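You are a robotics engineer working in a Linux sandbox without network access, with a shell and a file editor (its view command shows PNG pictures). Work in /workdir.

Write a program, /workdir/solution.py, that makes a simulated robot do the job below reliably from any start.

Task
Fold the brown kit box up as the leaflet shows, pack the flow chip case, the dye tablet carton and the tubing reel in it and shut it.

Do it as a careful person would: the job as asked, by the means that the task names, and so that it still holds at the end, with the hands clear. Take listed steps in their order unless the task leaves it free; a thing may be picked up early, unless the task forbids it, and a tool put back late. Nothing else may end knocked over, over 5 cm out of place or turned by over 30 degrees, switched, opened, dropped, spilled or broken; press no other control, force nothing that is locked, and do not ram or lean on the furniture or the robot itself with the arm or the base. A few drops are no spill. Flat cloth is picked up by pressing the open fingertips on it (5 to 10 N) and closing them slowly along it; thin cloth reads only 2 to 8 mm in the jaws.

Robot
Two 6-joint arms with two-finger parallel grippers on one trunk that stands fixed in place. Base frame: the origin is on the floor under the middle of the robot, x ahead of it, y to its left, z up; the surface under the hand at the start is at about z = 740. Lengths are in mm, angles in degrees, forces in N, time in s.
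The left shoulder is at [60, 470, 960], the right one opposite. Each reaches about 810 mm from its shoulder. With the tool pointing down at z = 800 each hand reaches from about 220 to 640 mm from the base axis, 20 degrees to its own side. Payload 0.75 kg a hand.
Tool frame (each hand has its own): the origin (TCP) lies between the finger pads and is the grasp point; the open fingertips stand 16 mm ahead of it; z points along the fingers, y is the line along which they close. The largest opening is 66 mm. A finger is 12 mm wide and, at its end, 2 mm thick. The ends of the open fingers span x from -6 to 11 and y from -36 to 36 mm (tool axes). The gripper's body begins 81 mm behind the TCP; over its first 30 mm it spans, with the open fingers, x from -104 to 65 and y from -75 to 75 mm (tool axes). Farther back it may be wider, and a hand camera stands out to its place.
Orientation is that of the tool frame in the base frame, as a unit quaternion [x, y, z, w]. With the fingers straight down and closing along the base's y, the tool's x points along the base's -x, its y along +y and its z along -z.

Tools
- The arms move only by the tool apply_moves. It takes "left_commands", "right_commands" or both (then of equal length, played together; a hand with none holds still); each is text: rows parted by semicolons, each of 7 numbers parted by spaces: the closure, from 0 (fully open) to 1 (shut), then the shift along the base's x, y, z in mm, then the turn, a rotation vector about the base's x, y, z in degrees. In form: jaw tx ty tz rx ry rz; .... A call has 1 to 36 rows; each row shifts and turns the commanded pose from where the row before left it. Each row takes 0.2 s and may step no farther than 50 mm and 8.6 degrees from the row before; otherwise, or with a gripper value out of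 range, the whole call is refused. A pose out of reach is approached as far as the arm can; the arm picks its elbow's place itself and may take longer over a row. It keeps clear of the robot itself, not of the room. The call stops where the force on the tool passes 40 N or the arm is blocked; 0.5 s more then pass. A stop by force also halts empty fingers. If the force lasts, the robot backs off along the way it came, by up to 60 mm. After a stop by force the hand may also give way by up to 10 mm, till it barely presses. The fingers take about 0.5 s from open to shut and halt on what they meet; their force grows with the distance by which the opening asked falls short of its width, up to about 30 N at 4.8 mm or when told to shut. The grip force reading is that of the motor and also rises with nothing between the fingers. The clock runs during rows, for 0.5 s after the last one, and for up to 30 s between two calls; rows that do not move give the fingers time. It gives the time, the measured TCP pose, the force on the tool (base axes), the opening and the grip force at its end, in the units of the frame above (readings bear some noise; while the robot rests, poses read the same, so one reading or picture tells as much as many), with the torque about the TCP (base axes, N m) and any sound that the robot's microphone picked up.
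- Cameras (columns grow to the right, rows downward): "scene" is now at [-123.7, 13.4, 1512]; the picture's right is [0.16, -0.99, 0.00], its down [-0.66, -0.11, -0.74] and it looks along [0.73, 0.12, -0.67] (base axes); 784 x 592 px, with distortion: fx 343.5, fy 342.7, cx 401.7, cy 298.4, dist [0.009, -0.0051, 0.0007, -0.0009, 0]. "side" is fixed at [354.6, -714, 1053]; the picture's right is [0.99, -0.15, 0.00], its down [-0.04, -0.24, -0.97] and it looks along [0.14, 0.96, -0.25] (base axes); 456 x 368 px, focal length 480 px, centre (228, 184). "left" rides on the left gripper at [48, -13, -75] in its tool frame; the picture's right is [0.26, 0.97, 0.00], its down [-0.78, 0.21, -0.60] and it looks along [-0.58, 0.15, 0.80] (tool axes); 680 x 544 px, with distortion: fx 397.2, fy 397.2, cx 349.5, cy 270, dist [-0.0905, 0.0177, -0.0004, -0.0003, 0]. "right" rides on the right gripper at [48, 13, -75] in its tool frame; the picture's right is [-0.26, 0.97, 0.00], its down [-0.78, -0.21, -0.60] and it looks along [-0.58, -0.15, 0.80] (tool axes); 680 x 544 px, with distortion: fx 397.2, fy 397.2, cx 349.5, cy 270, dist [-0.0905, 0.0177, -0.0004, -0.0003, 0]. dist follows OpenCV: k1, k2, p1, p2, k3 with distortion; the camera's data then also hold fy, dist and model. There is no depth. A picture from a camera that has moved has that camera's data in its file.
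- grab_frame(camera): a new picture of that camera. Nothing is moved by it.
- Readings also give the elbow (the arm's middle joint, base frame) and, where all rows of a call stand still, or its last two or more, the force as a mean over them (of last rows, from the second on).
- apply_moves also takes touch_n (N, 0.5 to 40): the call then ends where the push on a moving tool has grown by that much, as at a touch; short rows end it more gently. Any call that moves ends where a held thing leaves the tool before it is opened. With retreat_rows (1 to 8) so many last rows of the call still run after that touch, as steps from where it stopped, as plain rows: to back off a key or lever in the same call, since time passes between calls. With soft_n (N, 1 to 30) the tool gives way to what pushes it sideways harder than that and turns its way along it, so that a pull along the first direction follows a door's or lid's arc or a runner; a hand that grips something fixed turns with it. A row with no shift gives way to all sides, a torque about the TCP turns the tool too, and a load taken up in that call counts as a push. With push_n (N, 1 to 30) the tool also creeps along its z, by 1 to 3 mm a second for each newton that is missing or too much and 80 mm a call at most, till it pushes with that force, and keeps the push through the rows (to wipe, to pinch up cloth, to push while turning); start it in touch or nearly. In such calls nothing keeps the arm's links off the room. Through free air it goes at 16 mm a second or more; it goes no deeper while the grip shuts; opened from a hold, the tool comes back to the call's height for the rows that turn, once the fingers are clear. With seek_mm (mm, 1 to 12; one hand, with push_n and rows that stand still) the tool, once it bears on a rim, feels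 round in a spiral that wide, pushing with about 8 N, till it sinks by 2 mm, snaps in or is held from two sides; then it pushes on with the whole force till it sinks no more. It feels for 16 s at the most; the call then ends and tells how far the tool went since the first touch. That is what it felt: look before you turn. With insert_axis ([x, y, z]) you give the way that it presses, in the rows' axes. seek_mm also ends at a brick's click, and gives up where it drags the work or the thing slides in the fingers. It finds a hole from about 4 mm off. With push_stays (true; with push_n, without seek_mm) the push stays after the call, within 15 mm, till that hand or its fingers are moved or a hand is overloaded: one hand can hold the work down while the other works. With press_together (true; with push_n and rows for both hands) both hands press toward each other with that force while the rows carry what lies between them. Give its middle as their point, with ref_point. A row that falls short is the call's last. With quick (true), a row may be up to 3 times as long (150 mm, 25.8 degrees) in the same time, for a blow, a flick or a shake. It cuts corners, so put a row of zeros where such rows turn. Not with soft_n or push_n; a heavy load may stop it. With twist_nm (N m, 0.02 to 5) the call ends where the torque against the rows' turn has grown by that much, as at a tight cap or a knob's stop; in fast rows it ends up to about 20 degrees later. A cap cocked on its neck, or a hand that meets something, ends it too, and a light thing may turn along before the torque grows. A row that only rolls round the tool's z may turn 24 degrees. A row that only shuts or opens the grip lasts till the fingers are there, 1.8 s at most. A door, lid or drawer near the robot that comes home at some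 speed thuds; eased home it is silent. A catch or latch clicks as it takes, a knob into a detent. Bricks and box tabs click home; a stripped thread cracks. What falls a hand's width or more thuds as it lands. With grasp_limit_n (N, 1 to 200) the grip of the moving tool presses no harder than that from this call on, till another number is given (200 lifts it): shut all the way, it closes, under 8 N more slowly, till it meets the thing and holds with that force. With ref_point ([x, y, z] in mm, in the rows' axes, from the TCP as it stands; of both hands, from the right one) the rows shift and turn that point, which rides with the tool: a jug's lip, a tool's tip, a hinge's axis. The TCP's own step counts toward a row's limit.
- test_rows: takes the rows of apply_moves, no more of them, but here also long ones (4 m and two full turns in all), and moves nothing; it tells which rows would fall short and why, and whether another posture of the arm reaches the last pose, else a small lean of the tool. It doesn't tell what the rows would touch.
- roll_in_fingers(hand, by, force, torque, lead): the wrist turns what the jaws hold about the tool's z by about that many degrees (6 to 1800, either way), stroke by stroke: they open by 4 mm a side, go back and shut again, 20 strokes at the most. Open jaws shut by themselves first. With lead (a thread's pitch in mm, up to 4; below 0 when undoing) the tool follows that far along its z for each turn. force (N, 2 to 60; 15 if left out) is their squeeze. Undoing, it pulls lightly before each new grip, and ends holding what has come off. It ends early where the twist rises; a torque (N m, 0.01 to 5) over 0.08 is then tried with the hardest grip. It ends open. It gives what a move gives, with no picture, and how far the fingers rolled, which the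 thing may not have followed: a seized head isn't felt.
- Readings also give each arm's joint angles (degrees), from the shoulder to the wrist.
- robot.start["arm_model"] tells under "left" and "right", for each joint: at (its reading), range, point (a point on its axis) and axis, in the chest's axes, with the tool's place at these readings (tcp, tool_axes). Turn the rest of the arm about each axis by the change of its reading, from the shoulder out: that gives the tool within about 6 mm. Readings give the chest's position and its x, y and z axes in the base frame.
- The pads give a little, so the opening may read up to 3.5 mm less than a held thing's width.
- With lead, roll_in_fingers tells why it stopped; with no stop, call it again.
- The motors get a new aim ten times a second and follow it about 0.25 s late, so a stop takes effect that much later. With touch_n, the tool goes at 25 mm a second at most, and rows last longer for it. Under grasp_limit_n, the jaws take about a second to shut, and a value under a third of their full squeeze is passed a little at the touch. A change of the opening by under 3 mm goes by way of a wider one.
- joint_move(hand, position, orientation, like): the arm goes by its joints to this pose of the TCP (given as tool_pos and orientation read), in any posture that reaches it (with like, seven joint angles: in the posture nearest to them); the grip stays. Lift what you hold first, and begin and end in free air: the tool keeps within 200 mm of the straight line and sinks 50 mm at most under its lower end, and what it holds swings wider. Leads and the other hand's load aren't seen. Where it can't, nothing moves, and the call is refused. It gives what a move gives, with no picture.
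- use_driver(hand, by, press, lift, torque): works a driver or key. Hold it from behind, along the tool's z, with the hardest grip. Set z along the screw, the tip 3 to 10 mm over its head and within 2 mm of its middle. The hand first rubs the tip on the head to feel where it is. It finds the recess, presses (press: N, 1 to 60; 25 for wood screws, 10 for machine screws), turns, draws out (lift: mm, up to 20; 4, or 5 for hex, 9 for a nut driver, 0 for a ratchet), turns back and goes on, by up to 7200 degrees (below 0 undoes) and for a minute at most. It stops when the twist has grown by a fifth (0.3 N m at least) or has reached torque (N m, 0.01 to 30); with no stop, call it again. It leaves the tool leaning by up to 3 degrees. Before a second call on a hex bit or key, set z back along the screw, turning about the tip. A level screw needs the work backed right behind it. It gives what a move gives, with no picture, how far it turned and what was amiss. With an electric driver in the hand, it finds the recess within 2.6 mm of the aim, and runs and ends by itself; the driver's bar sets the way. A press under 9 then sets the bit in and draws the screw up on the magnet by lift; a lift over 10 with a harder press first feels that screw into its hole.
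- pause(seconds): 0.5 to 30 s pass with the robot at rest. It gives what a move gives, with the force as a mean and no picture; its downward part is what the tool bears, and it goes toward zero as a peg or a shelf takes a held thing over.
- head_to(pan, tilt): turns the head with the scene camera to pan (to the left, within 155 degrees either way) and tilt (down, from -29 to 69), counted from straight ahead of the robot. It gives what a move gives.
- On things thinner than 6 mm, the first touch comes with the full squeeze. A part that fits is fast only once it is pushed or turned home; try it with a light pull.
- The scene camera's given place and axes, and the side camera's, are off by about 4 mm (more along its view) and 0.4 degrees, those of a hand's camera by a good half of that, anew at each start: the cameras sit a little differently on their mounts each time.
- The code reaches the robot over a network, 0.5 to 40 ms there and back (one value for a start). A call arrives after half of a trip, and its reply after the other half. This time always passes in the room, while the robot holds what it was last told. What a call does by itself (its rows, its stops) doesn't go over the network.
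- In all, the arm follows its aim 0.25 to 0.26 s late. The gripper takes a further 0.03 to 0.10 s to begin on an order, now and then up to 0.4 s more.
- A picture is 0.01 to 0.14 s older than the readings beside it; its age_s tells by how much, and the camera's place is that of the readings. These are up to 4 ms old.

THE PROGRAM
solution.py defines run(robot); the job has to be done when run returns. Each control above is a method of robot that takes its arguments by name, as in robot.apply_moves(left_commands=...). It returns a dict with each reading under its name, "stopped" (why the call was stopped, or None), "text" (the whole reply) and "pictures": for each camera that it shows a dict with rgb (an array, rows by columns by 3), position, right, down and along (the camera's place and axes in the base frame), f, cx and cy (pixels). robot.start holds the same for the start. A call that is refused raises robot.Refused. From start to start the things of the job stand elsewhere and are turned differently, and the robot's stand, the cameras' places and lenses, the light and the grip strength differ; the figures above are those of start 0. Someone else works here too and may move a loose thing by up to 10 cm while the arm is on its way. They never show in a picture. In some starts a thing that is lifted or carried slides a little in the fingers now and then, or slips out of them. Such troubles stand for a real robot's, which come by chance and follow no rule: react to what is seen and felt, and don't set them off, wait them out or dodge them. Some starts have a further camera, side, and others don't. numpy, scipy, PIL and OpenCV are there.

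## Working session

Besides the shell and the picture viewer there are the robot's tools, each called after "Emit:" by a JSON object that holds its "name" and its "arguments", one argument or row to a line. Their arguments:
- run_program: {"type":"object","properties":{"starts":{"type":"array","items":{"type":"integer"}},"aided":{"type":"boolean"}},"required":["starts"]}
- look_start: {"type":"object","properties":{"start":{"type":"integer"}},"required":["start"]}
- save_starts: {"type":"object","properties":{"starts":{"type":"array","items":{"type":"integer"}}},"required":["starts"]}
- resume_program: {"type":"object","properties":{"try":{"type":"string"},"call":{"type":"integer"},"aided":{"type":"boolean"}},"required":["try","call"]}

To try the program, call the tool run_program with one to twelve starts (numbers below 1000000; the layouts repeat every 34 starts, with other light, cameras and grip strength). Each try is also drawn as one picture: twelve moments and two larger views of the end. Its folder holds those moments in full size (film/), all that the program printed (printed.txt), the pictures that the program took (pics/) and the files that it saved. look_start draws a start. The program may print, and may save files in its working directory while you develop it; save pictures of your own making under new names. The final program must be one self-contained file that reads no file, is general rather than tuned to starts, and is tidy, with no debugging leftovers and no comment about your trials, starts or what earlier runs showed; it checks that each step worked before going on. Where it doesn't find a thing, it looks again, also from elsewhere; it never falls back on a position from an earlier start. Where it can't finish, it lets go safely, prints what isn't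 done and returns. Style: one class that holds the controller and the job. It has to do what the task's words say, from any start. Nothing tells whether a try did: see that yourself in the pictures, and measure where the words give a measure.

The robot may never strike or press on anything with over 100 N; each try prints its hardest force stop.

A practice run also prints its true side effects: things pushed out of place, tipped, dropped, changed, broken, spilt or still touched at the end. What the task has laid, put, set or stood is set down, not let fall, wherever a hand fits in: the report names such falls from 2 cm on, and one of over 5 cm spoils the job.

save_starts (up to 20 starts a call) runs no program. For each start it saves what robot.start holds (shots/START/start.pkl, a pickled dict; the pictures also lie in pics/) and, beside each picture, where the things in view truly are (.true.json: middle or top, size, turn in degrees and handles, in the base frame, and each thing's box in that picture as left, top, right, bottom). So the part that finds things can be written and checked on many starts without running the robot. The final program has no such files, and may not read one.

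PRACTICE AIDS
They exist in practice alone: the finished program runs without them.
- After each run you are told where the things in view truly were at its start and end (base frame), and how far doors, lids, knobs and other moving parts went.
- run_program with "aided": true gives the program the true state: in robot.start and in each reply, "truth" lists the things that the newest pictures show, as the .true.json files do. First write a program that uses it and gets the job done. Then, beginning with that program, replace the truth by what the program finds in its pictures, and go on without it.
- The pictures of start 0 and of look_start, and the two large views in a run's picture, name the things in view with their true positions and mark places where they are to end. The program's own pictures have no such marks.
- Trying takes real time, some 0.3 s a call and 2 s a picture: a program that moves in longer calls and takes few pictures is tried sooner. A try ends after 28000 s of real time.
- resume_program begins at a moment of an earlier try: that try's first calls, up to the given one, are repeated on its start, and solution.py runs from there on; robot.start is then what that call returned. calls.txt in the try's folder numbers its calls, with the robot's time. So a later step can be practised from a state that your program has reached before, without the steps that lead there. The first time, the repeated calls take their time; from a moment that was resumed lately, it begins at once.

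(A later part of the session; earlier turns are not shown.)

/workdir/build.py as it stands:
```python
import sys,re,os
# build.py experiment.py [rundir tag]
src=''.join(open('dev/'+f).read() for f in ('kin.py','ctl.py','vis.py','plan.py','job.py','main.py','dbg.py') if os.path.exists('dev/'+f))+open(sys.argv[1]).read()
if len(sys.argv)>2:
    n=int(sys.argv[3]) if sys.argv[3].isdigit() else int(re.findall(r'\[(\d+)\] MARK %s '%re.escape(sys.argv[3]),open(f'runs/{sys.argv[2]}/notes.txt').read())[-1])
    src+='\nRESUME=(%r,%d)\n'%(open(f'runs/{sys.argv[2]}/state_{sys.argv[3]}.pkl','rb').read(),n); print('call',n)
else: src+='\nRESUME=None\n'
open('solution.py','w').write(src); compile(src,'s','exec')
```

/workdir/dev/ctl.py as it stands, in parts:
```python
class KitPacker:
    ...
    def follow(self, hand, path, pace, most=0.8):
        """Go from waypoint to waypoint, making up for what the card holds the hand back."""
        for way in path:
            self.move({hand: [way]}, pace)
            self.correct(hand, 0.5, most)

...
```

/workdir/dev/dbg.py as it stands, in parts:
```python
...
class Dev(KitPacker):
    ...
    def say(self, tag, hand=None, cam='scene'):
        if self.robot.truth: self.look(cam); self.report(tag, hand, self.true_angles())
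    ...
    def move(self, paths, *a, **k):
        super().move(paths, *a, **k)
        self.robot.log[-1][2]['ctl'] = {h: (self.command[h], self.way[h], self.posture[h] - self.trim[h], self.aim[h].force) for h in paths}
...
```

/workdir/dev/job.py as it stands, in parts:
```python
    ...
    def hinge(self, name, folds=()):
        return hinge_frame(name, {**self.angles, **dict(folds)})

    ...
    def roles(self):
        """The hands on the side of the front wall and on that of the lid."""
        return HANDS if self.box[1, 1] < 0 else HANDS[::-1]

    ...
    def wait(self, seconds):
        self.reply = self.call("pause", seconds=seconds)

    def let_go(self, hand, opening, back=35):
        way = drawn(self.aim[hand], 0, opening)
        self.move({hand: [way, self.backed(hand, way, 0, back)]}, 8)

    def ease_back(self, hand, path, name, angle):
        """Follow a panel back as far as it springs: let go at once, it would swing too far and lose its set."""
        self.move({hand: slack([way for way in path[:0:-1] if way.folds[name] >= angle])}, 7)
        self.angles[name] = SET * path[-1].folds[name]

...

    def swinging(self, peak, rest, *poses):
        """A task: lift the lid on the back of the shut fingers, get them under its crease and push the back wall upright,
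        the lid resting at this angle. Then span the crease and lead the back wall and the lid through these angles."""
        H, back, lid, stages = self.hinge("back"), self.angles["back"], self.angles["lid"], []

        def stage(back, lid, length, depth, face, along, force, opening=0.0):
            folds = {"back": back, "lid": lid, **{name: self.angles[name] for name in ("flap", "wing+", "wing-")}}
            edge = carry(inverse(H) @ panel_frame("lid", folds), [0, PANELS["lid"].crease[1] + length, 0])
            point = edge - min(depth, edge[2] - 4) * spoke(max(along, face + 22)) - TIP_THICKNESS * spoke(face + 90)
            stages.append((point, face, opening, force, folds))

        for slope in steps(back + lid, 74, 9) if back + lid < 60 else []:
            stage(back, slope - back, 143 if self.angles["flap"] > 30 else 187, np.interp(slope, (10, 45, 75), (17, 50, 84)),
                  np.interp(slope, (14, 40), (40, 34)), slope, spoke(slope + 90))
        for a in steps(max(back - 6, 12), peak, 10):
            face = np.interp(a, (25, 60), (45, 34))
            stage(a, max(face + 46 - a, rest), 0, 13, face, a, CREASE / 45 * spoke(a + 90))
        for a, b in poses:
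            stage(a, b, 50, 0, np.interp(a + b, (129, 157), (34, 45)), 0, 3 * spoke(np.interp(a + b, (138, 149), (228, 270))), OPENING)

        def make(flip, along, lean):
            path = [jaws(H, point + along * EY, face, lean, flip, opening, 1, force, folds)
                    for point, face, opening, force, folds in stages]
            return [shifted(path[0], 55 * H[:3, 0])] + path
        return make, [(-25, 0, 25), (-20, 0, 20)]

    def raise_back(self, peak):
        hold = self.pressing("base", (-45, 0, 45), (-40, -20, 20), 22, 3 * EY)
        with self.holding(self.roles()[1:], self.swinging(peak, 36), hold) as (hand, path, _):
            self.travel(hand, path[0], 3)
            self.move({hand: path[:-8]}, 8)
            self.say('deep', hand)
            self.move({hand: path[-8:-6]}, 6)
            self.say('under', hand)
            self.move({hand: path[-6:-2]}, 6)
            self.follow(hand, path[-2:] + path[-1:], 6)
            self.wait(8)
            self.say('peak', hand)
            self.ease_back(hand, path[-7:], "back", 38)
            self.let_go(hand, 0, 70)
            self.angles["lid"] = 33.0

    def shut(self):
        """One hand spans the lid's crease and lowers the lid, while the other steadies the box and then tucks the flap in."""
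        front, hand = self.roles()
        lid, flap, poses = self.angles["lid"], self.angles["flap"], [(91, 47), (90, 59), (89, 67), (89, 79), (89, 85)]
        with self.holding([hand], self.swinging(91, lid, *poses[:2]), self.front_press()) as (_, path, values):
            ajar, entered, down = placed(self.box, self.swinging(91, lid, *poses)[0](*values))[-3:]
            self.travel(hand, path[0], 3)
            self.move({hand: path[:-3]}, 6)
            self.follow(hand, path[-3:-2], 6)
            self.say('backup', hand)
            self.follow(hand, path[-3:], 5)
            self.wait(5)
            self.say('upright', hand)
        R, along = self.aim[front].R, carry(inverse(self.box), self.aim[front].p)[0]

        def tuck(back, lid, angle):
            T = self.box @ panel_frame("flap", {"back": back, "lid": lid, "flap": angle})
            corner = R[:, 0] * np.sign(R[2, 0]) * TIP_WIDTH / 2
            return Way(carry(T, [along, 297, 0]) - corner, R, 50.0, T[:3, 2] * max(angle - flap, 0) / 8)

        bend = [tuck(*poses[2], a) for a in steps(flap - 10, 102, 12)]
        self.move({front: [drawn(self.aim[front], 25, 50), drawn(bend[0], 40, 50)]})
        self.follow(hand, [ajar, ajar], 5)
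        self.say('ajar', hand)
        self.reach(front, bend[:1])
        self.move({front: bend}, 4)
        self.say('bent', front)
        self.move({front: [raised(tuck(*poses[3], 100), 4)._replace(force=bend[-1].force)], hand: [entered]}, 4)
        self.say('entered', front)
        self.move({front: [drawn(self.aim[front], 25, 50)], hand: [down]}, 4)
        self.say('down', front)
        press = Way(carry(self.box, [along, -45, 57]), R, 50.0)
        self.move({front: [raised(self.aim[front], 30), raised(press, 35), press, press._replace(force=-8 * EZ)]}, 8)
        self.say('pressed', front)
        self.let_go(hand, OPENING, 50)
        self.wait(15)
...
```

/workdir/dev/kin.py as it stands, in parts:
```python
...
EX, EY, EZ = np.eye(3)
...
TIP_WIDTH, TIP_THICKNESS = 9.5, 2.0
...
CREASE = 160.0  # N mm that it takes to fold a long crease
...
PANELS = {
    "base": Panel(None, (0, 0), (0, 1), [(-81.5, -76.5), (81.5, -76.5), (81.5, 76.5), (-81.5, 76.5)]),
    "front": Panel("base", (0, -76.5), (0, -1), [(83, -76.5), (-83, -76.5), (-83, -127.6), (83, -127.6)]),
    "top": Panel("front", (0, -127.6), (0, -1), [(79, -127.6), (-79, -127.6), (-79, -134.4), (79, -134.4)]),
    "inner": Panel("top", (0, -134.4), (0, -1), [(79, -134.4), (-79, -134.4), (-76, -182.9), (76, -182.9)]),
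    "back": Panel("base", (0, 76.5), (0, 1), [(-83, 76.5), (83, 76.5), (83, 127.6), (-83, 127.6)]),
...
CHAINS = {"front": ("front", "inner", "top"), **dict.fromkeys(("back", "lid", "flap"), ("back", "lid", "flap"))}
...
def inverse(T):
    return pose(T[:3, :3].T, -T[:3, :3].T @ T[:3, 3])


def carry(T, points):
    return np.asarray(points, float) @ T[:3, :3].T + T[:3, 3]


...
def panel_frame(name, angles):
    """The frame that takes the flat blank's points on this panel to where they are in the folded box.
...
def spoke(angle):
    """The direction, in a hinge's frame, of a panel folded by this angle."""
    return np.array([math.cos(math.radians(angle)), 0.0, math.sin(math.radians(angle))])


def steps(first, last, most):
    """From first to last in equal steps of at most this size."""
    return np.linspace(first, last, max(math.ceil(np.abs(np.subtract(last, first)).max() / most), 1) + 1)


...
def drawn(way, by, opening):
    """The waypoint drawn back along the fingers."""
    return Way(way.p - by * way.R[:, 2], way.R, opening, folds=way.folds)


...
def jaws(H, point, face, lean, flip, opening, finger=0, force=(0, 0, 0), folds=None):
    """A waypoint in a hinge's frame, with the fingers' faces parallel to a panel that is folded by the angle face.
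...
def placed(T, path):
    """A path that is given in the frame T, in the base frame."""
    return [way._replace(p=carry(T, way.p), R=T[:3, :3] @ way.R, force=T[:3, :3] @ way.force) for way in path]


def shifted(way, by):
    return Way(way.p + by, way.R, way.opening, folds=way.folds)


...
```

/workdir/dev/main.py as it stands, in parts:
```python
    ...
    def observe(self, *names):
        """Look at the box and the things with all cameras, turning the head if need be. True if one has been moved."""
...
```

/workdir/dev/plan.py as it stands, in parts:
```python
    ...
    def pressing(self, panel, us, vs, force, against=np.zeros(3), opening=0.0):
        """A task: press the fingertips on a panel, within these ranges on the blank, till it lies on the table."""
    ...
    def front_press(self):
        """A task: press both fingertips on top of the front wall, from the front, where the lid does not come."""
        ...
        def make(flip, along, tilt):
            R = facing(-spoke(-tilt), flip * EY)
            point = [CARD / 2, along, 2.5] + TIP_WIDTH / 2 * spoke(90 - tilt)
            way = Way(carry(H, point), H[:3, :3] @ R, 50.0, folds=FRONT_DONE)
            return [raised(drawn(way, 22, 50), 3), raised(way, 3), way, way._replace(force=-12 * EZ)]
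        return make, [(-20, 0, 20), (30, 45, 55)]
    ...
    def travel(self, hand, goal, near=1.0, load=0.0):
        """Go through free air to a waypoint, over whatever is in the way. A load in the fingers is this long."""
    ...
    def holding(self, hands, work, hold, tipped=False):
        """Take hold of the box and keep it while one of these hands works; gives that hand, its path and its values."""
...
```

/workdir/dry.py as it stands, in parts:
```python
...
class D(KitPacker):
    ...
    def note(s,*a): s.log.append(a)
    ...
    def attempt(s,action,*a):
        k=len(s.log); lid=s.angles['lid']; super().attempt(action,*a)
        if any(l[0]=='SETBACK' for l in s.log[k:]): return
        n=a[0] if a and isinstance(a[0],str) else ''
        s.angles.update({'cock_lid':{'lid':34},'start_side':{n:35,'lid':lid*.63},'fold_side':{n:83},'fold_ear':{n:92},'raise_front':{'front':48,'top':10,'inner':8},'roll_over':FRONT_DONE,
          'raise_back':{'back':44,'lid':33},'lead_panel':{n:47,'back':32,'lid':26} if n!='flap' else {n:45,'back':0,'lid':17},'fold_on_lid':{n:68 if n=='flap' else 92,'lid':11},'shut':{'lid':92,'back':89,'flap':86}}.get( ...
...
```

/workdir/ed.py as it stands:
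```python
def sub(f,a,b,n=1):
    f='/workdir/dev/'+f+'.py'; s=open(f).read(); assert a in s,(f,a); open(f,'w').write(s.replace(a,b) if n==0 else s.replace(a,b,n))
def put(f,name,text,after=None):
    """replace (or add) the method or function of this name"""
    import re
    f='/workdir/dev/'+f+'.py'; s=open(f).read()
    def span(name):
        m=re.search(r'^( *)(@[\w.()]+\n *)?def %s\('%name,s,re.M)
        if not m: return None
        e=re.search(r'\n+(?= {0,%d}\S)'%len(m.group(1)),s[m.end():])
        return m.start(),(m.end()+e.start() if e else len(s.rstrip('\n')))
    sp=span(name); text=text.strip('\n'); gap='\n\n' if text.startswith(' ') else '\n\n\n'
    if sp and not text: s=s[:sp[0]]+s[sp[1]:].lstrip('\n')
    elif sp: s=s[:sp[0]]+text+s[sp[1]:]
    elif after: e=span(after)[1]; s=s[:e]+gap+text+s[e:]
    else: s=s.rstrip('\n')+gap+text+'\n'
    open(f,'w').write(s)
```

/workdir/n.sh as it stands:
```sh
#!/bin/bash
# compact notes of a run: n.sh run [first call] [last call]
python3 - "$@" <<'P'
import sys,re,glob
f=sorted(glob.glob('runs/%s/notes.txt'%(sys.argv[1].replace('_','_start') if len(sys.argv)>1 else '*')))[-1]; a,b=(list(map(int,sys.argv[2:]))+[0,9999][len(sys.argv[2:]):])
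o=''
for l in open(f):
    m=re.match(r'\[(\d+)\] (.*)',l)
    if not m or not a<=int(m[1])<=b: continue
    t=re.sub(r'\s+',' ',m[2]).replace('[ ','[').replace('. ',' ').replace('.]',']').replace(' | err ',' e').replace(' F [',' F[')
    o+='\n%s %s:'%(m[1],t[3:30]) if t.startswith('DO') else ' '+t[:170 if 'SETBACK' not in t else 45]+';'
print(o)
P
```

View /tmp/m.png

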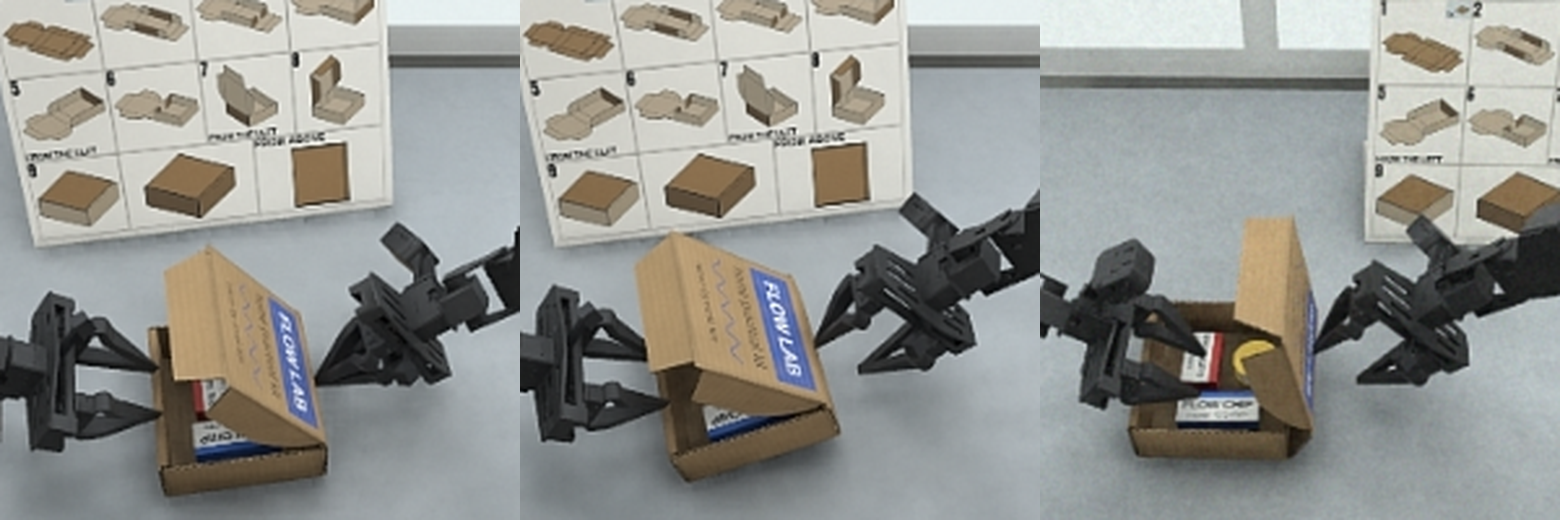

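```bash
cd /workdir && cat > p.py <<'E'
from ed import *
put('job','swinging','')
put('job','raise_back','''
    def raise_back(self, peak):
        """Lift the lid on the back of the shut fingers, get them under its crease and push the back wall upright."""
        H, back, lid, stages = self.hinge("back"), self.angles["back"], self.angles["lid"], []

        def stage(back, lid, length, depth, face, along, force):
            folds = self.lid_folds(back, lid)
            edge = carry(inverse(H) @ panel_frame("lid", folds), [0, PANELS["lid"].crease[1] + length, 0])
            point = edge - min(depth, edge[2] - 4) * spoke(max(along, face + 22)) - TIP_THICKNESS * spoke(face + 90)
            stages.append((point, face, force * spoke(along + 90), folds))

        for slope in steps(back + lid, 74, 9) if back + lid < 60 else []:
            stage(back, slope - back, 143 if self.angles["flap"] > 30 else 187, np.interp(slope, (10, 45, 75), (17, 50, 84)),
                  np.interp(slope, (14, 40), (40, 34)), slope, 1)
        for a in steps(max(back - 6, 12), peak, 10):
            face = np.interp(a, (25, 60), (45, 34))
            stage(a, max(face + 46 - a, 36), 0, 13, face, a, CREASE / 45)

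        def make(flip, along, lean):
            path = [jaws(H, point + along * EY, face, lean, flip, 0.0, 1, force, folds) for point, face, force, folds in stages]
            return [shifted(path[0], 55 * H[:3, 0])] + path

        hold = self.pressing("base", (-45, 0, 45), (-40, -20, 20), 22, 3 * EY)
        with self.holding(self.roles()[1:], (make, [(-25, 0, 25), (-20, 0, 20)]), hold) as (hand, path, _):
            self.travel(hand, path[0], 3)
            self.move({hand: path[:-2]}, 7)
            self.follow(hand, path[-2:] + path[-1:], 6)
            self.wait(8)
            self.say('peak', hand)
            self.ease_back(hand, path[-7:], "back", 0.42 * peak)
            self.let_go(hand, 0, 70)
            self.angles["lid"] = 33.0

    def lid_folds(self, back, lid):
        return {"back": back, "lid": lid, **{name: self.angles[name] for name in ("flap", "wing+", "wing-")}}

    def spanning(self, poses):
        """Makes the paths on which one finger, set on the lid near its crease, leads the back wall and the lid through
        these angles. The other finger comes to lie behind the back wall."""
        H = self.hinge("back")

        def make(flip, along, lean):
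            path = []
            for back, lid in poses:
                T = inverse(H) @ panel_frame("lid", self.lid_folds(back, lid))
                face = np.interp(back + lid, (129, 157), (34, 45))
                point = carry(T, [along, PANELS["lid"].crease[1] + 32, 0]) - TIP_THICKNESS * spoke(face + 90)
                path.append(jaws(H, point, face, lean, flip, 44, 1, T[:3, 2] * max(lid - 25, 0) / 10, self.lid_folds(back, lid)))
            return [drawn(path[0], 30, 44)] + path
        return make
''')
s=open('dev/job.py').read(); a=s.index('        lid, flap, poses = self.angles["lid"]'); b=s.index("        R, along = self.aim[front].R")
s=s[:a]+'''        flap, poses = self.angles["flap"], [(89, 67), (89, 79), (89, 85)]
        rising = self.spanning([*steps((self.angles["back"], self.angles["lid"]), (90, 44), 10), (90, 57)])
        with self.holding([hand], (rising, [(-25, 0, 25), (-20, 0, 20)]), self.front_press()) as (_, path, values):
            _, ajar, entered, down = placed(self.box, self.spanning(poses)(*values))
            self.travel(hand, path[0], 2)
            self.move({hand: path[:-4]}, 6)
            for way in path[-4:]:
                self.follow(hand, [way], 5, 0.4)
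                self.say('rise', hand)
            self.wait(5)
'''+s[b:]
s=s.replace('tuck(*poses[2], a)','tuck(*poses[0], a)').replace('tuck(*poses[3], 100)','tuck(*poses[1], 100)')
open('dev/job.py','w').write(s)
sub('plan','way._replace(force=-12 * EZ)]','way._replace(force=-14 * EZ), way._replace(force=2 * EY - 14 * EZ)]')
E
python3 p.py; cat > e25.py <<'E'
def experiment(d):
    d.attempt(d.shut); d.observe(*CHAINS['lid']); d.note('angles', *['%s=%d'%(k,d.angles[k]) for k in CHAINS['lid']]); d.wait(20); d.observe()
E
python3 build.py e25.py 056_start17 743; ./n.sh 056_16 | grep raise_front | cut -c1-210 | head -3; for s in 14 15 17 18 20; do ./n.sh 056_$s | grep -E "raise_front|cock_lid" | sed 's/plan.*\]; s/s/; s/e\[.*=>//' | cut -c1-130; done; sed -i 's/ \[roll_o: press 0[^]]*\]//' /tmp/dry_all.txt; cut -c1-170 /tmp/dry_all.txt | grep -E "SETB|EXC|=[2-9]\.|press"; wc -l /tmp/dry_all.txt
```

```text
call 743
336 raise_front: plan left 0.09 [-1 0 20 0 42]; slipped 15.00; slipped 15.00; slipped 15.00; pried e[-1 5 2] F[-2 0 -2] o 42; up e[2 2 1] F[2 -1 0] o 42; => ; ERR [0 1 -0] bear++8;
383 raise_front: plan left 0.10 [-1 0 20 0 42]; slipped 15.00; slipped 15.00; slipped 15.00; pried e[1 5 1] F[-1 0 -2] o 42; up e[1 2 1] F[2 -2 0] o 42; => ; ERR [0 0 -0] bear++8;
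430 raise_front: plan left 0.06 [-1 0 20 0 42]; slipped 20.00; slipped 15.00; slipped 15.00; pried e[0 3 0] F[0 1 -1] o 43; up e[1 2 2] F[2 -1 0] o 43; => ; ERR [-0 -0 -0] bear++8;
108 cock_lid 70: slipped 10.00; pried lid=9  lid=34;
354 raise_front: slipped 10.00; pried  front=42 inner=1 top=1; ERR [0 -0 -0] bear++9;
87 cock_lid 70: slipped 20.00; SETBACK a move ended early: stopped in row 6 ; => box=[393 62 742 -178 0];
118 cock_lid 70: plan right 0.11 [1 0 20 0 45]; pried lid=3  lid=34;
367 raise_front: slipped 10.00; pried  front=41 inner=1 top=8;
70 cock_lid 70: slipped 20.00; pried lid=5  lid=34;
307 raise_front: slipped 20.00; pried box=[347 60 741 -171 0]  front=37 inner=1 top=16;
90 cock_lid 70: slipped 10.00; pried lid=6  lid=34;
339 raise_front: slipped 15.00; pried  front=43 inner=1 top=4;
55 cock_lid 70: slipped 15.00; pried lid=7  lid=34;
322 raise_front: slipped 10.00; pried  front=43 inner=1 top=1;
18 (129s): @380,60,180 start_:side+<1.7 28,0,0> raise_:<0.9 0,0,0> raise_:=0.9 move_t:flow /slide=49.7 [move_t:flow  SETBACK the hands cannot slide] move_t:tubin<1.7 -28,
21 (90s): @320,60,180 start_:side+<4.2 0,0,0> start_:side+=4.2 [start_:side+ SETBACK the hands have no room] start_:side+<4.2 0,0,0> start_:side+=4.2 [start_:side+ SETBAC
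23 (69s): @385,60,180 start_:side+<1.1 28,0,0> fold_e:fear-<0.9 0,0,-12> [roll_o: press 50.62387587860004 [ -1. ] [roll_o: SETBACK no free way for the ri] [roll_o: press 
29 (96s): @390,60,183 start_:side+<0.9 28,0,0> fold_e:fear-<1.4 0,0,-12> [roll_o: press 1.0105249465512474 [  1.] move_t:tubin<2.7 -28,-35,0> move_t:tubin/slide=0.1 move_
30 (190s): @370,60,176 start_:side-<1.1 0,0,12> start_:side+<2.5 0,0,0> start_:side+=2.5 fold_e:fear-<1.5 0,0,-12> lead_p:wing-<2.1 -28,0,0> lead_p:wing-=0.9 fold_o:wing+
32 (14s): @315,60,180 start_:side-<3.9 0,0,0> start_:side-=3.9 [start_:side- SETBACK the hands have no room] start_:side-<4.0 0,0,0> start_:side-=4.0 [start_:side- SETBAC
34 /tmp/dry_all.txt
```

```bash
cd /workdir && ls && wc -l dev/*
```

```text
a1.py
a2.py
a3.py
a4.py
a5.py
a6.py
a7.py
a8.py
build.py
c2.py
cmap.py
dev
dry.py
e10.py
e11.py
e12.py
e13.py
e14.py
e15.py
e16.py
e17.py
e18.py
e19.py
e20.py
e21.py
e22.py
e23.py
e24.py
e25.py
e3.py
e4.py
e5.py
e6.py
e7.py
e8.py
e9.py
ed.py
exp1.py
exp2.py
fit.pkl
geo.py
half.py
last.sh
lg.py
lib.py
mont.py
n.sh
old
ov.py
p.py
p2.py
pic.py
pics
plot.py
pos.py
prof.py
runs
shots
solution.py
start0
t1.py
t10.py
t11.py
t12.py
t13.py
t14.py
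t15.py
t2.py
t3.py
t4.py
t5.py
t6.py
t7.py
t8.py
t9.py
   178 dev/ctl.py
   121 dev/dbg.py
   321 dev/job.py
   402 dev/kin.py
   281 dev/main.py
   221 dev/plan.py
    21 dev/util.py
   296 dev/vis.py
  1841 total
```

```bash
cd /workdir && cat dev/job.py
```

```text
    # ------------------------------------------------------------------ ways to fold

    def hinge(self, name, folds=()):
        return hinge_frame(name, {**self.angles, **dict(folds)})

    def sweeping(self, name, length, angles, depths, preload=0.0, fork=False, **folds):
        """Makes the paths on which the face of one finger takes a panel by its edge and leads it round its crease."""
        def make(flip, along, tilt, lean, opening=OPENING):
            H, path, face = self.hinge(name), [], 90 - tilt
            for a, depth in np.broadcast(angles, depths):
                out, on = spoke(a), spoke(a + 90)
                point = length * out - CARD / 2 * on + along * EY - depth * spoke(max(a, face))
                force = -preload * out * np.clip((70 - a - tilt) / 20, 0, 1)
                if fork:
                    face, gap = max(face, a), spoke(max(face - a, 0))
                    opening = min((depth * gap[2] + CARD) / gap[0], OPENING)
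                else:
                    force = force + min(a / 12, 1) * CREASE / (length - depth * (a > face)) * on
                path.append(jaws(H, point, face, lean, flip, opening, -1, force, {**folds, name: a}))
            return [shifted(path[0], 10 * H[:3, 0])] + path
        return make

    def roles(self):
        """The hands on the side of the front wall and on that of the lid."""
        return HANDS if self.box[1, 1] < 0 else HANDS[::-1]

    def near_and_far(self, kind):
        """The two panels of this kind, with the one that is nearer to the robot first."""
        return [kind + mark for mark in ("+-" if self.box[0, 0] < 0 else "-+")]

    def wait(self, seconds):
        self.reply = self.call("pause", seconds=seconds)

    def let_go(self, hand, opening, back=35):
        way = drawn(self.aim[hand], 0, opening)
        self.move({hand: [way, self.backed(hand, way, 0, back)]}, 8)

    def ease_back(self, hand, path, name, angle):
        """Follow a panel back as far as it springs: let go at once, it would swing too far and lose its set."""
        self.move({hand: slack([way for way in path[:0:-1] if way.folds[name] >= angle])}, 7)
        self.angles[name] = SET * path[-1].folds[name]

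    def scoop(self, hand, path):
        """Feel for the table beside an edge and slide a finger along it to the edge; gives the path set to that height."""
        beside = path[0]
        self.travel(hand, raised(beside, 8), 3)
        self.move({hand: [raised(beside, self.box[2, 3] - 2.5 - lowest(beside))] * 2}, 3)
        rise = self.tip(hand)[2, 3] - 0.3 - beside.p[2]
        path = [way._replace(p=way.p + rise * EZ) for way in path]
        self.move({hand: slack(path[:2])}, 3)
        return path

    def pry(self, hand, values, name, length, push):
        """Lift the edge of a flat panel a little, by friction, so that a gap stays under it. False if it slips off."""
        path = self.scoop(hand, placed(self.box, self.sweeping(name, length, steps(0, 20, 5), -0.7, push)(*values)))
        more = 0.0
        for way in path[1:]:
            inward = -(self.box @ self.hinge(name))[:3, :3] @ spoke(way.folds[name])
            self.move({hand: [way._replace(force=way.force + more * inward)]}, 3)
            if self.miss(hand) @ inward > 10:
                self.note('slipped', way.folds[name])
                self.move({hand: [raised(self.aim[hand], 10)]}, 8)
                return False
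            more = np.clip(more + 0.7 * (push + inward @ self.reply[hand + "_force"]), 0, 3)
        self.wait(3)
        self.move({hand: path[:1:-1] + [raised(path[2], 0), raised(path[0], path[2].p[2] - path[0].p[2])]}, 3)
        return True

    def lift(self, hand, values, name, length, peak):
        """Raise a panel that lies flat: pry it up, then take it from beneath."""
        if self.angles[name] < 5:
            any(self.pry(hand, values, name, length, push) for push in (8, 9, 10))
            self.angles[name] = 6.0
        self.say('pried', hand)
        angles = steps(min(self.angles[name], 6), peak, 5)
        height = length * spoke(angles[0])[2]
        depths = np.clip(np.maximum(height - 0.7, (angles - 45) / 2), 0, max(height, 13))
        path = self.scoop(hand, placed(self.box, self.sweeping(name, length, angles, depths, 700 / length)(*values)))
        self.move({hand: path[1:]}, 5)
        return path

    def cock_lid(self, peak):
        """Bend the lid up, so that a press on it tips the rest of the blank off the table."""
        work = (self.sweeping("lid", 187.1, steps(0, peak, 16), -0.7, flap=0),
                [(-48, 0, 48), (10, 20, 30), (-35, 0, 35), (36, 45, 66)])
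        hold = self.pressing("back", (-65, 0, 65), (90, 100, 110), 24, 4 * EY)
        with self.holding(self.roles()[1:], work, hold) as (hand, _, values):
            path = self.lift(hand, values, "lid", 187.1, peak)
            self.wait(5)
            self.say('peak', hand)
            self.ease_back(hand, path, "lid", 0.4 * peak)
            self.move({hand: [shifted(self.aim[hand], 20 * self.box[:3, 1])]}, 8)

    def start_side(self, name):
        """Tip the blank by its lid, take the side between the fingers and close them: that bends it up."""
        work = (self.sweeping(name, 51.2, steps(0, 90, 7), 19, 2, True),
                [(-52, -25 * PANELS[name].outward[0], 52), (15, 35, 45), (-50, 0, 50)])
        hold = self.pressing("lid", (-35, 0, 35), (175, 195, 240), 26, opening=OPENING)
        with self.holding(self.roles()[:1], work, hold, tipped=True) as (hand, path, _):
            self.travel(hand, raised(path[0], 8), 3)
            self.move({hand: path}, 3)
            self.say('forked', hand)
            self.ease_back(hand, path, name, 30)
            self.let_go(hand, 45)

    def overfold(self, name, length, peak, hold, **folds):
        """Lead a raised panel far beyond upright and keep it there a while, so that it springs back to upright."""
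        work = (self.sweeping(name, length, steps(self.angles[name] - 4, peak, 8), 14, 3, **folds),
                [(-25, 0, 25), (0, 12, 30), (-40, 0, 40), (34, 40, 50)])
        with self.holding(HANDS, work, hold, tipped=PANELS[name].parent == "lid") as (hand, path, _):
            self.travel(hand, raised(path[0], 20), 3)
            self.follow(hand, path, 6)
            self.wait(9)
            self.say('peak', hand, hand)
            self.ease_back(hand, path, name, peak / 2)
            self.let_go(hand, path[0].opening + 8)

    def fold_side(self, name, peak):
        hold = self.pressing("base", (-55, 0, 55), (-30, 0, 30), 24, 3 * self.hinge(name)[:3, 0])
        self.overfold(name, 51.2, peak, hold, **{ear + name[-1]: 0 for ear in ("fear", "bear")})

    def fold_on_lid(self, name, peak):
        self.overfold(name, 43.6, peak, self.pressing("lid", (-40, 0, 40), (150, 195, 240), 20, 2 * self.hinge(name, {"back": 0, "lid": 0})[:3, 0]))

    def fold_ear(self, name, peak):
        """Push an ear round with the shut fingers."""
        side = PANELS[name].parent
        locked = name.startswith("bear")
        H = self.hinge(name, {side: 89 if locked else 85})
        up, first = np.sign(H[2, 1]), self.angles[name] - 18

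        def make(flip, radius, lean_x, lean_y, twist):
            R = leaning(flip, lean_x, lean_y, twist)
            corners = finger_corners(Way(np.zeros(3), H[:3, :3].T @ R, 0), (0, 16))
            path = []
            for a in steps(first, peak, 14):
                on = spoke(a + 90)
                point = radius * spoke(a) + up * 9 * EY - (CARD / 2 + (corners @ on).max()) * on
                path.append(Way(carry(H, point), R, 0.0, H[:3, :3] @ on * 1.2 * (a > first + 20), {name: max(a, first + 18)}))
            return path

        work = make, [(36, 42, 46), (-35, 0, 35), (-35, 0, 35), (-90, 0, 90)]
        hold = self.front_grip() if locked else self.pinching(side, 22, 85, (-50, 0, 50))
        with self.holding(HANDS, work, hold) as (hand, path, _):
            self.travel(hand, raised(path[0], 25), 3)
            self.follow(hand, path, 8)
            self.wait(6)
            self.say('peak', hand)
            back = slack([way for way in path[::-1] if way.folds[name] > 0.45 * peak])
            self.move({hand: back + [raised(back[-1], 30)]}, 10)
            self.angles[name] = SET * peak

    def raise_front(self):
        """Lift the front wall by the inner wall's edge and lead it up against the ears."""
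        work = (self.sweeping("front", 106.4, steps(0, 96, 24), (-0.7, 5, 5, 10, 13), inner=0),
                [(-18, 0, 18), (10, 20, 30), (-35, 0, 35), (36, 42, 50)])
        hold = self.pressing("base", (-45, 0, 45), (0, 30, 62), 24, -4 * EY)
        with self.holding(self.roles()[:1], work, hold) as (hand, _, values):
            path = self.lift(hand, values, "front", 106.4, 96)
            self.say('up', hand)
            self.ease_back(hand, path, "front", 45)
            self.let_go(hand, path[0].opening + 8)

    def roll_over(self):
        """Lead the inner wall over the ears, squeeze it shut and rock it till its tabs click home.

        If they do not, the other hand presses on top while the fingers let the tabs pass over their slots."""
        G, clicks = self.hinge("top", {"front": 90}), self.clicks
        front, rolled = self.angles["front"] - 12, min(self.angles["top"] + self.angles["inner"], 105)
        stages = [(a, rolled) for a in steps(front, 88, 14)] + [(88, b) for b in steps(rolled, 150, 13)[1:]]

        def roll(flip, along, tilt, lean):
            path, along, lean = [], along * self.box[0, 0], lean * (self.box @ G)[0, 1]
            for a, b in stages:
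                folds = {"fear+": 90, "fear-": 90, "front": a, "top": min(0.7 * b, 60), "inner": max(0.3 * b, b - 60)}
                T = inverse(G) @ panel_frame("inner", folds)
                crease, point, edge = carry(T, [(along, PANELS["inner"].crease[1] - r, 0) for r in (0, 36, 49)])
                point[2] = min(point[2], edge[2]) - TIP_THICKNESS if b < 80 else point[2]
                face = -tilt * min((150 - b) / 45, 1) - (88 - a) / 2 * (b > 80)
                opening = max((point[2] - crease[2] + 11) / spoke(face)[0], 30)
                path.append(jaws(G, point, face, lean, flip, opening, 1, T[:3, 2] * 4 * min((b - rolled) / 90, 1), folds))
            return path + [jaws(G, [up - 5, point[1], 3.4] - 31 * spoke(face), face, lean, flip, 0.0, folds=FRONT_DONE)
                           for face, up in ((-13, 3), (16, -4), (0, 0))]

        work, hold = (roll, [(30, 38, 44), (14, 20, 30), (0, 15, 22)]), self.pressing("base", (-45, 0, 45), (10, 40, 62), 20)
        with self.holding(self.roles()[:1], work, hold) as (hand, (*path, outward, inward, upright), _):
            self.travel(hand, raised(path[0], 20), 3)
            self.follow(hand, path[:-6], 5, 1.0)
            for way in path[-6:]:
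                self.follow(hand, [way], 4, 1.0)
                self.say('b%d' % (way.folds['top'] + way.folds['inner']), hand, hand)
            self.move({hand: [drawn(between(path[-1], upright, t), 0, 0) for t in (0, 0.3, 0.6, 1, 1, 1, 1)]}, grasp_limit_n=12)
            self.say('squeezed', hand, hand)
            for _ in range(2):
                if self.clicks == clicks:
                    self.move({hand: [outward, outward, inward, inward]}, 4, grasp_limit_n=200)
                    self.say('rocked', hand, hand)
            self.trim[hand] = np.zeros(6)
            self.move({hand: [drawn(upright, 0, 10)]}, 4, grasp_limit_n=200)
        if self.clicks == clicks:
            plan = self.choose([OTHER[hand]], *self.tab_press(), hand_points(self.aim[hand]))
            self.note('press', plan.cost, np.round(plan.values))
            press = placed(self.box, plan.path)
            self.travel(plan.hand, press[0])
            self.move({plan.hand: press}, 5)
            self.say('pressed', plan.hand, hand)
            self.move({hand: [drawn(upright, 0, 8), drawn(upright, 0, 16)]}, 1)
            self.move({plan.hand: slack(press[::-1])}, 5)
        self.let_go(hand, 60, 50)
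        self.angles.update(FRONT_DONE if self.clicks > clicks else {"front": 52, "top": 35, "inner": 70})

    def raise_back(self, peak):
        """Lift the lid on the back of the shut fingers, get them under its crease and push the back wall upright."""
        H, back, lid, stages = self.hinge("back"), self.angles["back"], self.angles["lid"], []

        def stage(back, lid, length, depth, face, along, force):
            folds = self.lid_folds(back, lid)
            edge = carry(inverse(H) @ panel_frame("lid", folds), [0, PANELS["lid"].crease[1] + length, 0])
            point = edge - min(depth, edge[2] - 4) * spoke(max(along, face + 22)) - TIP_THICKNESS * spoke(face + 90)
            stages.append((point, face, force * spoke(along + 90), folds))

        for slope in steps(back + lid, 74, 9) if back + lid < 60 else []:
            stage(back, slope - back, 143 if self.angles["flap"] > 30 else 187, np.interp(slope, (10, 45, 75), (17, 50, 84)),
                  np.interp(slope, (14, 40), (40, 34)), slope, 1)
        for a in steps(max(back - 6, 12), peak, 10):
            face = np.interp(a, (25, 60), (45, 34))
            stage(a, max(face + 46 - a, 36), 0, 13, face, a, CREASE / 45)

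        def make(flip, along, lean):
            path = [jaws(H, point + along * EY, face, lean, flip, 0.0, 1, force, folds) for point, face, force, folds in stages]
            return [shifted(path[0], 55 * H[:3, 0])] + path

        hold = self.pressing("base", (-45, 0, 45), (-40, -20, 20), 22, 3 * EY)
        with self.holding(self.roles()[1:], (make, [(-25, 0, 25), (-20, 0, 20)]), hold) as (hand, path, _):
            self.travel(hand, path[0], 3)
            self.move({hand: path[:-2]}, 7)
            self.follow(hand, path[-2:] + path[-1:], 6)
            self.wait(8)
            self.say('peak', hand)
            self.ease_back(hand, path[-7:], "back", 0.42 * peak)
            self.let_go(hand, 0, 70)
            self.angles["lid"] = 33.0

    def lid_folds(self, back, lid):
        return {"back": back, "lid": lid, **{name: self.angles[name] for name in ("flap", "wing+", "wing-")}}

    def spanning(self, poses):
        """Makes the paths on which one finger, set on the lid near its crease, leads the back wall and the lid through
        these angles. The other finger comes to lie behind the back wall."""
        H = self.hinge("back")

        def make(flip, along, lean):
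            path = []
            for back, lid in poses:
                T = inverse(H) @ panel_frame("lid", self.lid_folds(back, lid))
                face = np.interp(back + lid, (129, 157), (34, 45))
                point = carry(T, [along, PANELS["lid"].crease[1] + 32, 0]) - TIP_THICKNESS * spoke(face + 90)
                path.append(jaws(H, point, face, lean, flip, 44, 1, T[:3, 2] * max(lid - 25, 0) / 10, self.lid_folds(back, lid)))
            return [drawn(path[0], 30, 44)] + path
        return make

    def shut(self):
        """One hand spans the lid's crease and lowers the lid, while the other steadies the box and then tucks the flap in."""
        front, hand = self.roles()
        flap, poses = self.angles["flap"], [(89, 67), (89, 79), (89, 85)]
        rising = self.spanning([*steps((self.angles["back"], self.angles["lid"]), (90, 44), 10), (90, 57)])
        with self.holding([hand], (rising, [(-25, 0, 25), (-20, 0, 20)]), self.front_press()) as (_, path, values):
            _, ajar, entered, down = placed(self.box, self.spanning(poses)(*values))
            self.travel(hand, path[0], 2)
            self.move({hand: path[:-4]}, 6)
            for way in path[-4:]:
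                self.follow(hand, [way], 5, 0.4)
                self.say('rise', hand)
            self.wait(5)
        R, along = self.aim[front].R, carry(inverse(self.box), self.aim[front].p)[0]

        def tuck(back, lid, angle):
            T = self.box @ panel_frame("flap", {"back": back, "lid": lid, "flap": angle})
            corner = R[:, 0] * np.sign(R[2, 0]) * TIP_WIDTH / 2
            return Way(carry(T, [along, 297, 0]) - corner, R, 50.0, T[:3, 2] * max(angle - flap, 0) / 8)

        bend = [tuck(*poses[0], a) for a in steps(flap - 10, 102, 12)]
        self.move({front: [drawn(self.aim[front], 25, 50), drawn(bend[0], 40, 50)]})
        self.follow(hand, [ajar, ajar], 5)
        self.say('ajar', hand)
        self.reach(front, bend[:1])
        self.move({front: bend}, 4)
        self.say('bent', front)
        self.move({front: [raised(tuck(*poses[1], 100), 4)._replace(force=bend[-1].force)], hand: [entered]}, 4)
        self.say('entered', front)
        self.move({front: [drawn(self.aim[front], 25, 50)], hand: [down]}, 4)
        self.say('down', front)
        press = Way(carry(self.box, [along, -45, 57]), R, 50.0)
        self.move({front: [raised(self.aim[front], 30), raised(press, 35), press, press._replace(force=-8 * EZ)]}, 8)
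        self.say('pressed', front)
        self.let_go(hand, OPENING, 50)
        self.wait(15)
        self.move({front: [press, raised(press, 25)]}, 3)
        self.angles.update(back=90, lid=90, flap=88)

    def lead_panel(self, name, radius, ranges, *poses):
        """Take a panel of the lid between the fingers and lead it through these sets of the creases' angles."""
        names = sorted({name, *poses[0]})
        keys = [[self.angles[n] for n in names]] + [[pose.get(n, self.angles[n]) for n in names] for pose in poses]
        legs = [[dict(zip(names, folds)) for folds in steps(a, b, 10)] for a, b in zip(keys, keys[1:])]
        stages = [(self.hinge(name, folds), folds) for leg in legs for folds in leg]

        def make(flip, along, lean):
            path = [jaws(H, radius * spoke(folds[name]) + along * EY, folds[name], lean, flip, 0.0, folds=folds) for H, folds in stages]
            return [drawn(path[0], 40, 50), *path, drawn(path[-1], 40, 50)]

        with self.holding(self.roles()[1:], (make, ranges), self.front_grip()) as (hand, (before, *path, _), _):
            self.travel(hand, before, 3)
            self.move({hand: [drawn(path[0], 0, 50), path[0], path[0]]}, 10)
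            self.move({hand: path[:-len(legs[-1])]}, 8)
            self.wait(3)
            self.say('peak', hand)
            self.move({hand: path[-len(legs[-1]):]}, 8)
            self.let_go(hand, 50, 40)
            self.angles.update(poses[-1])
```

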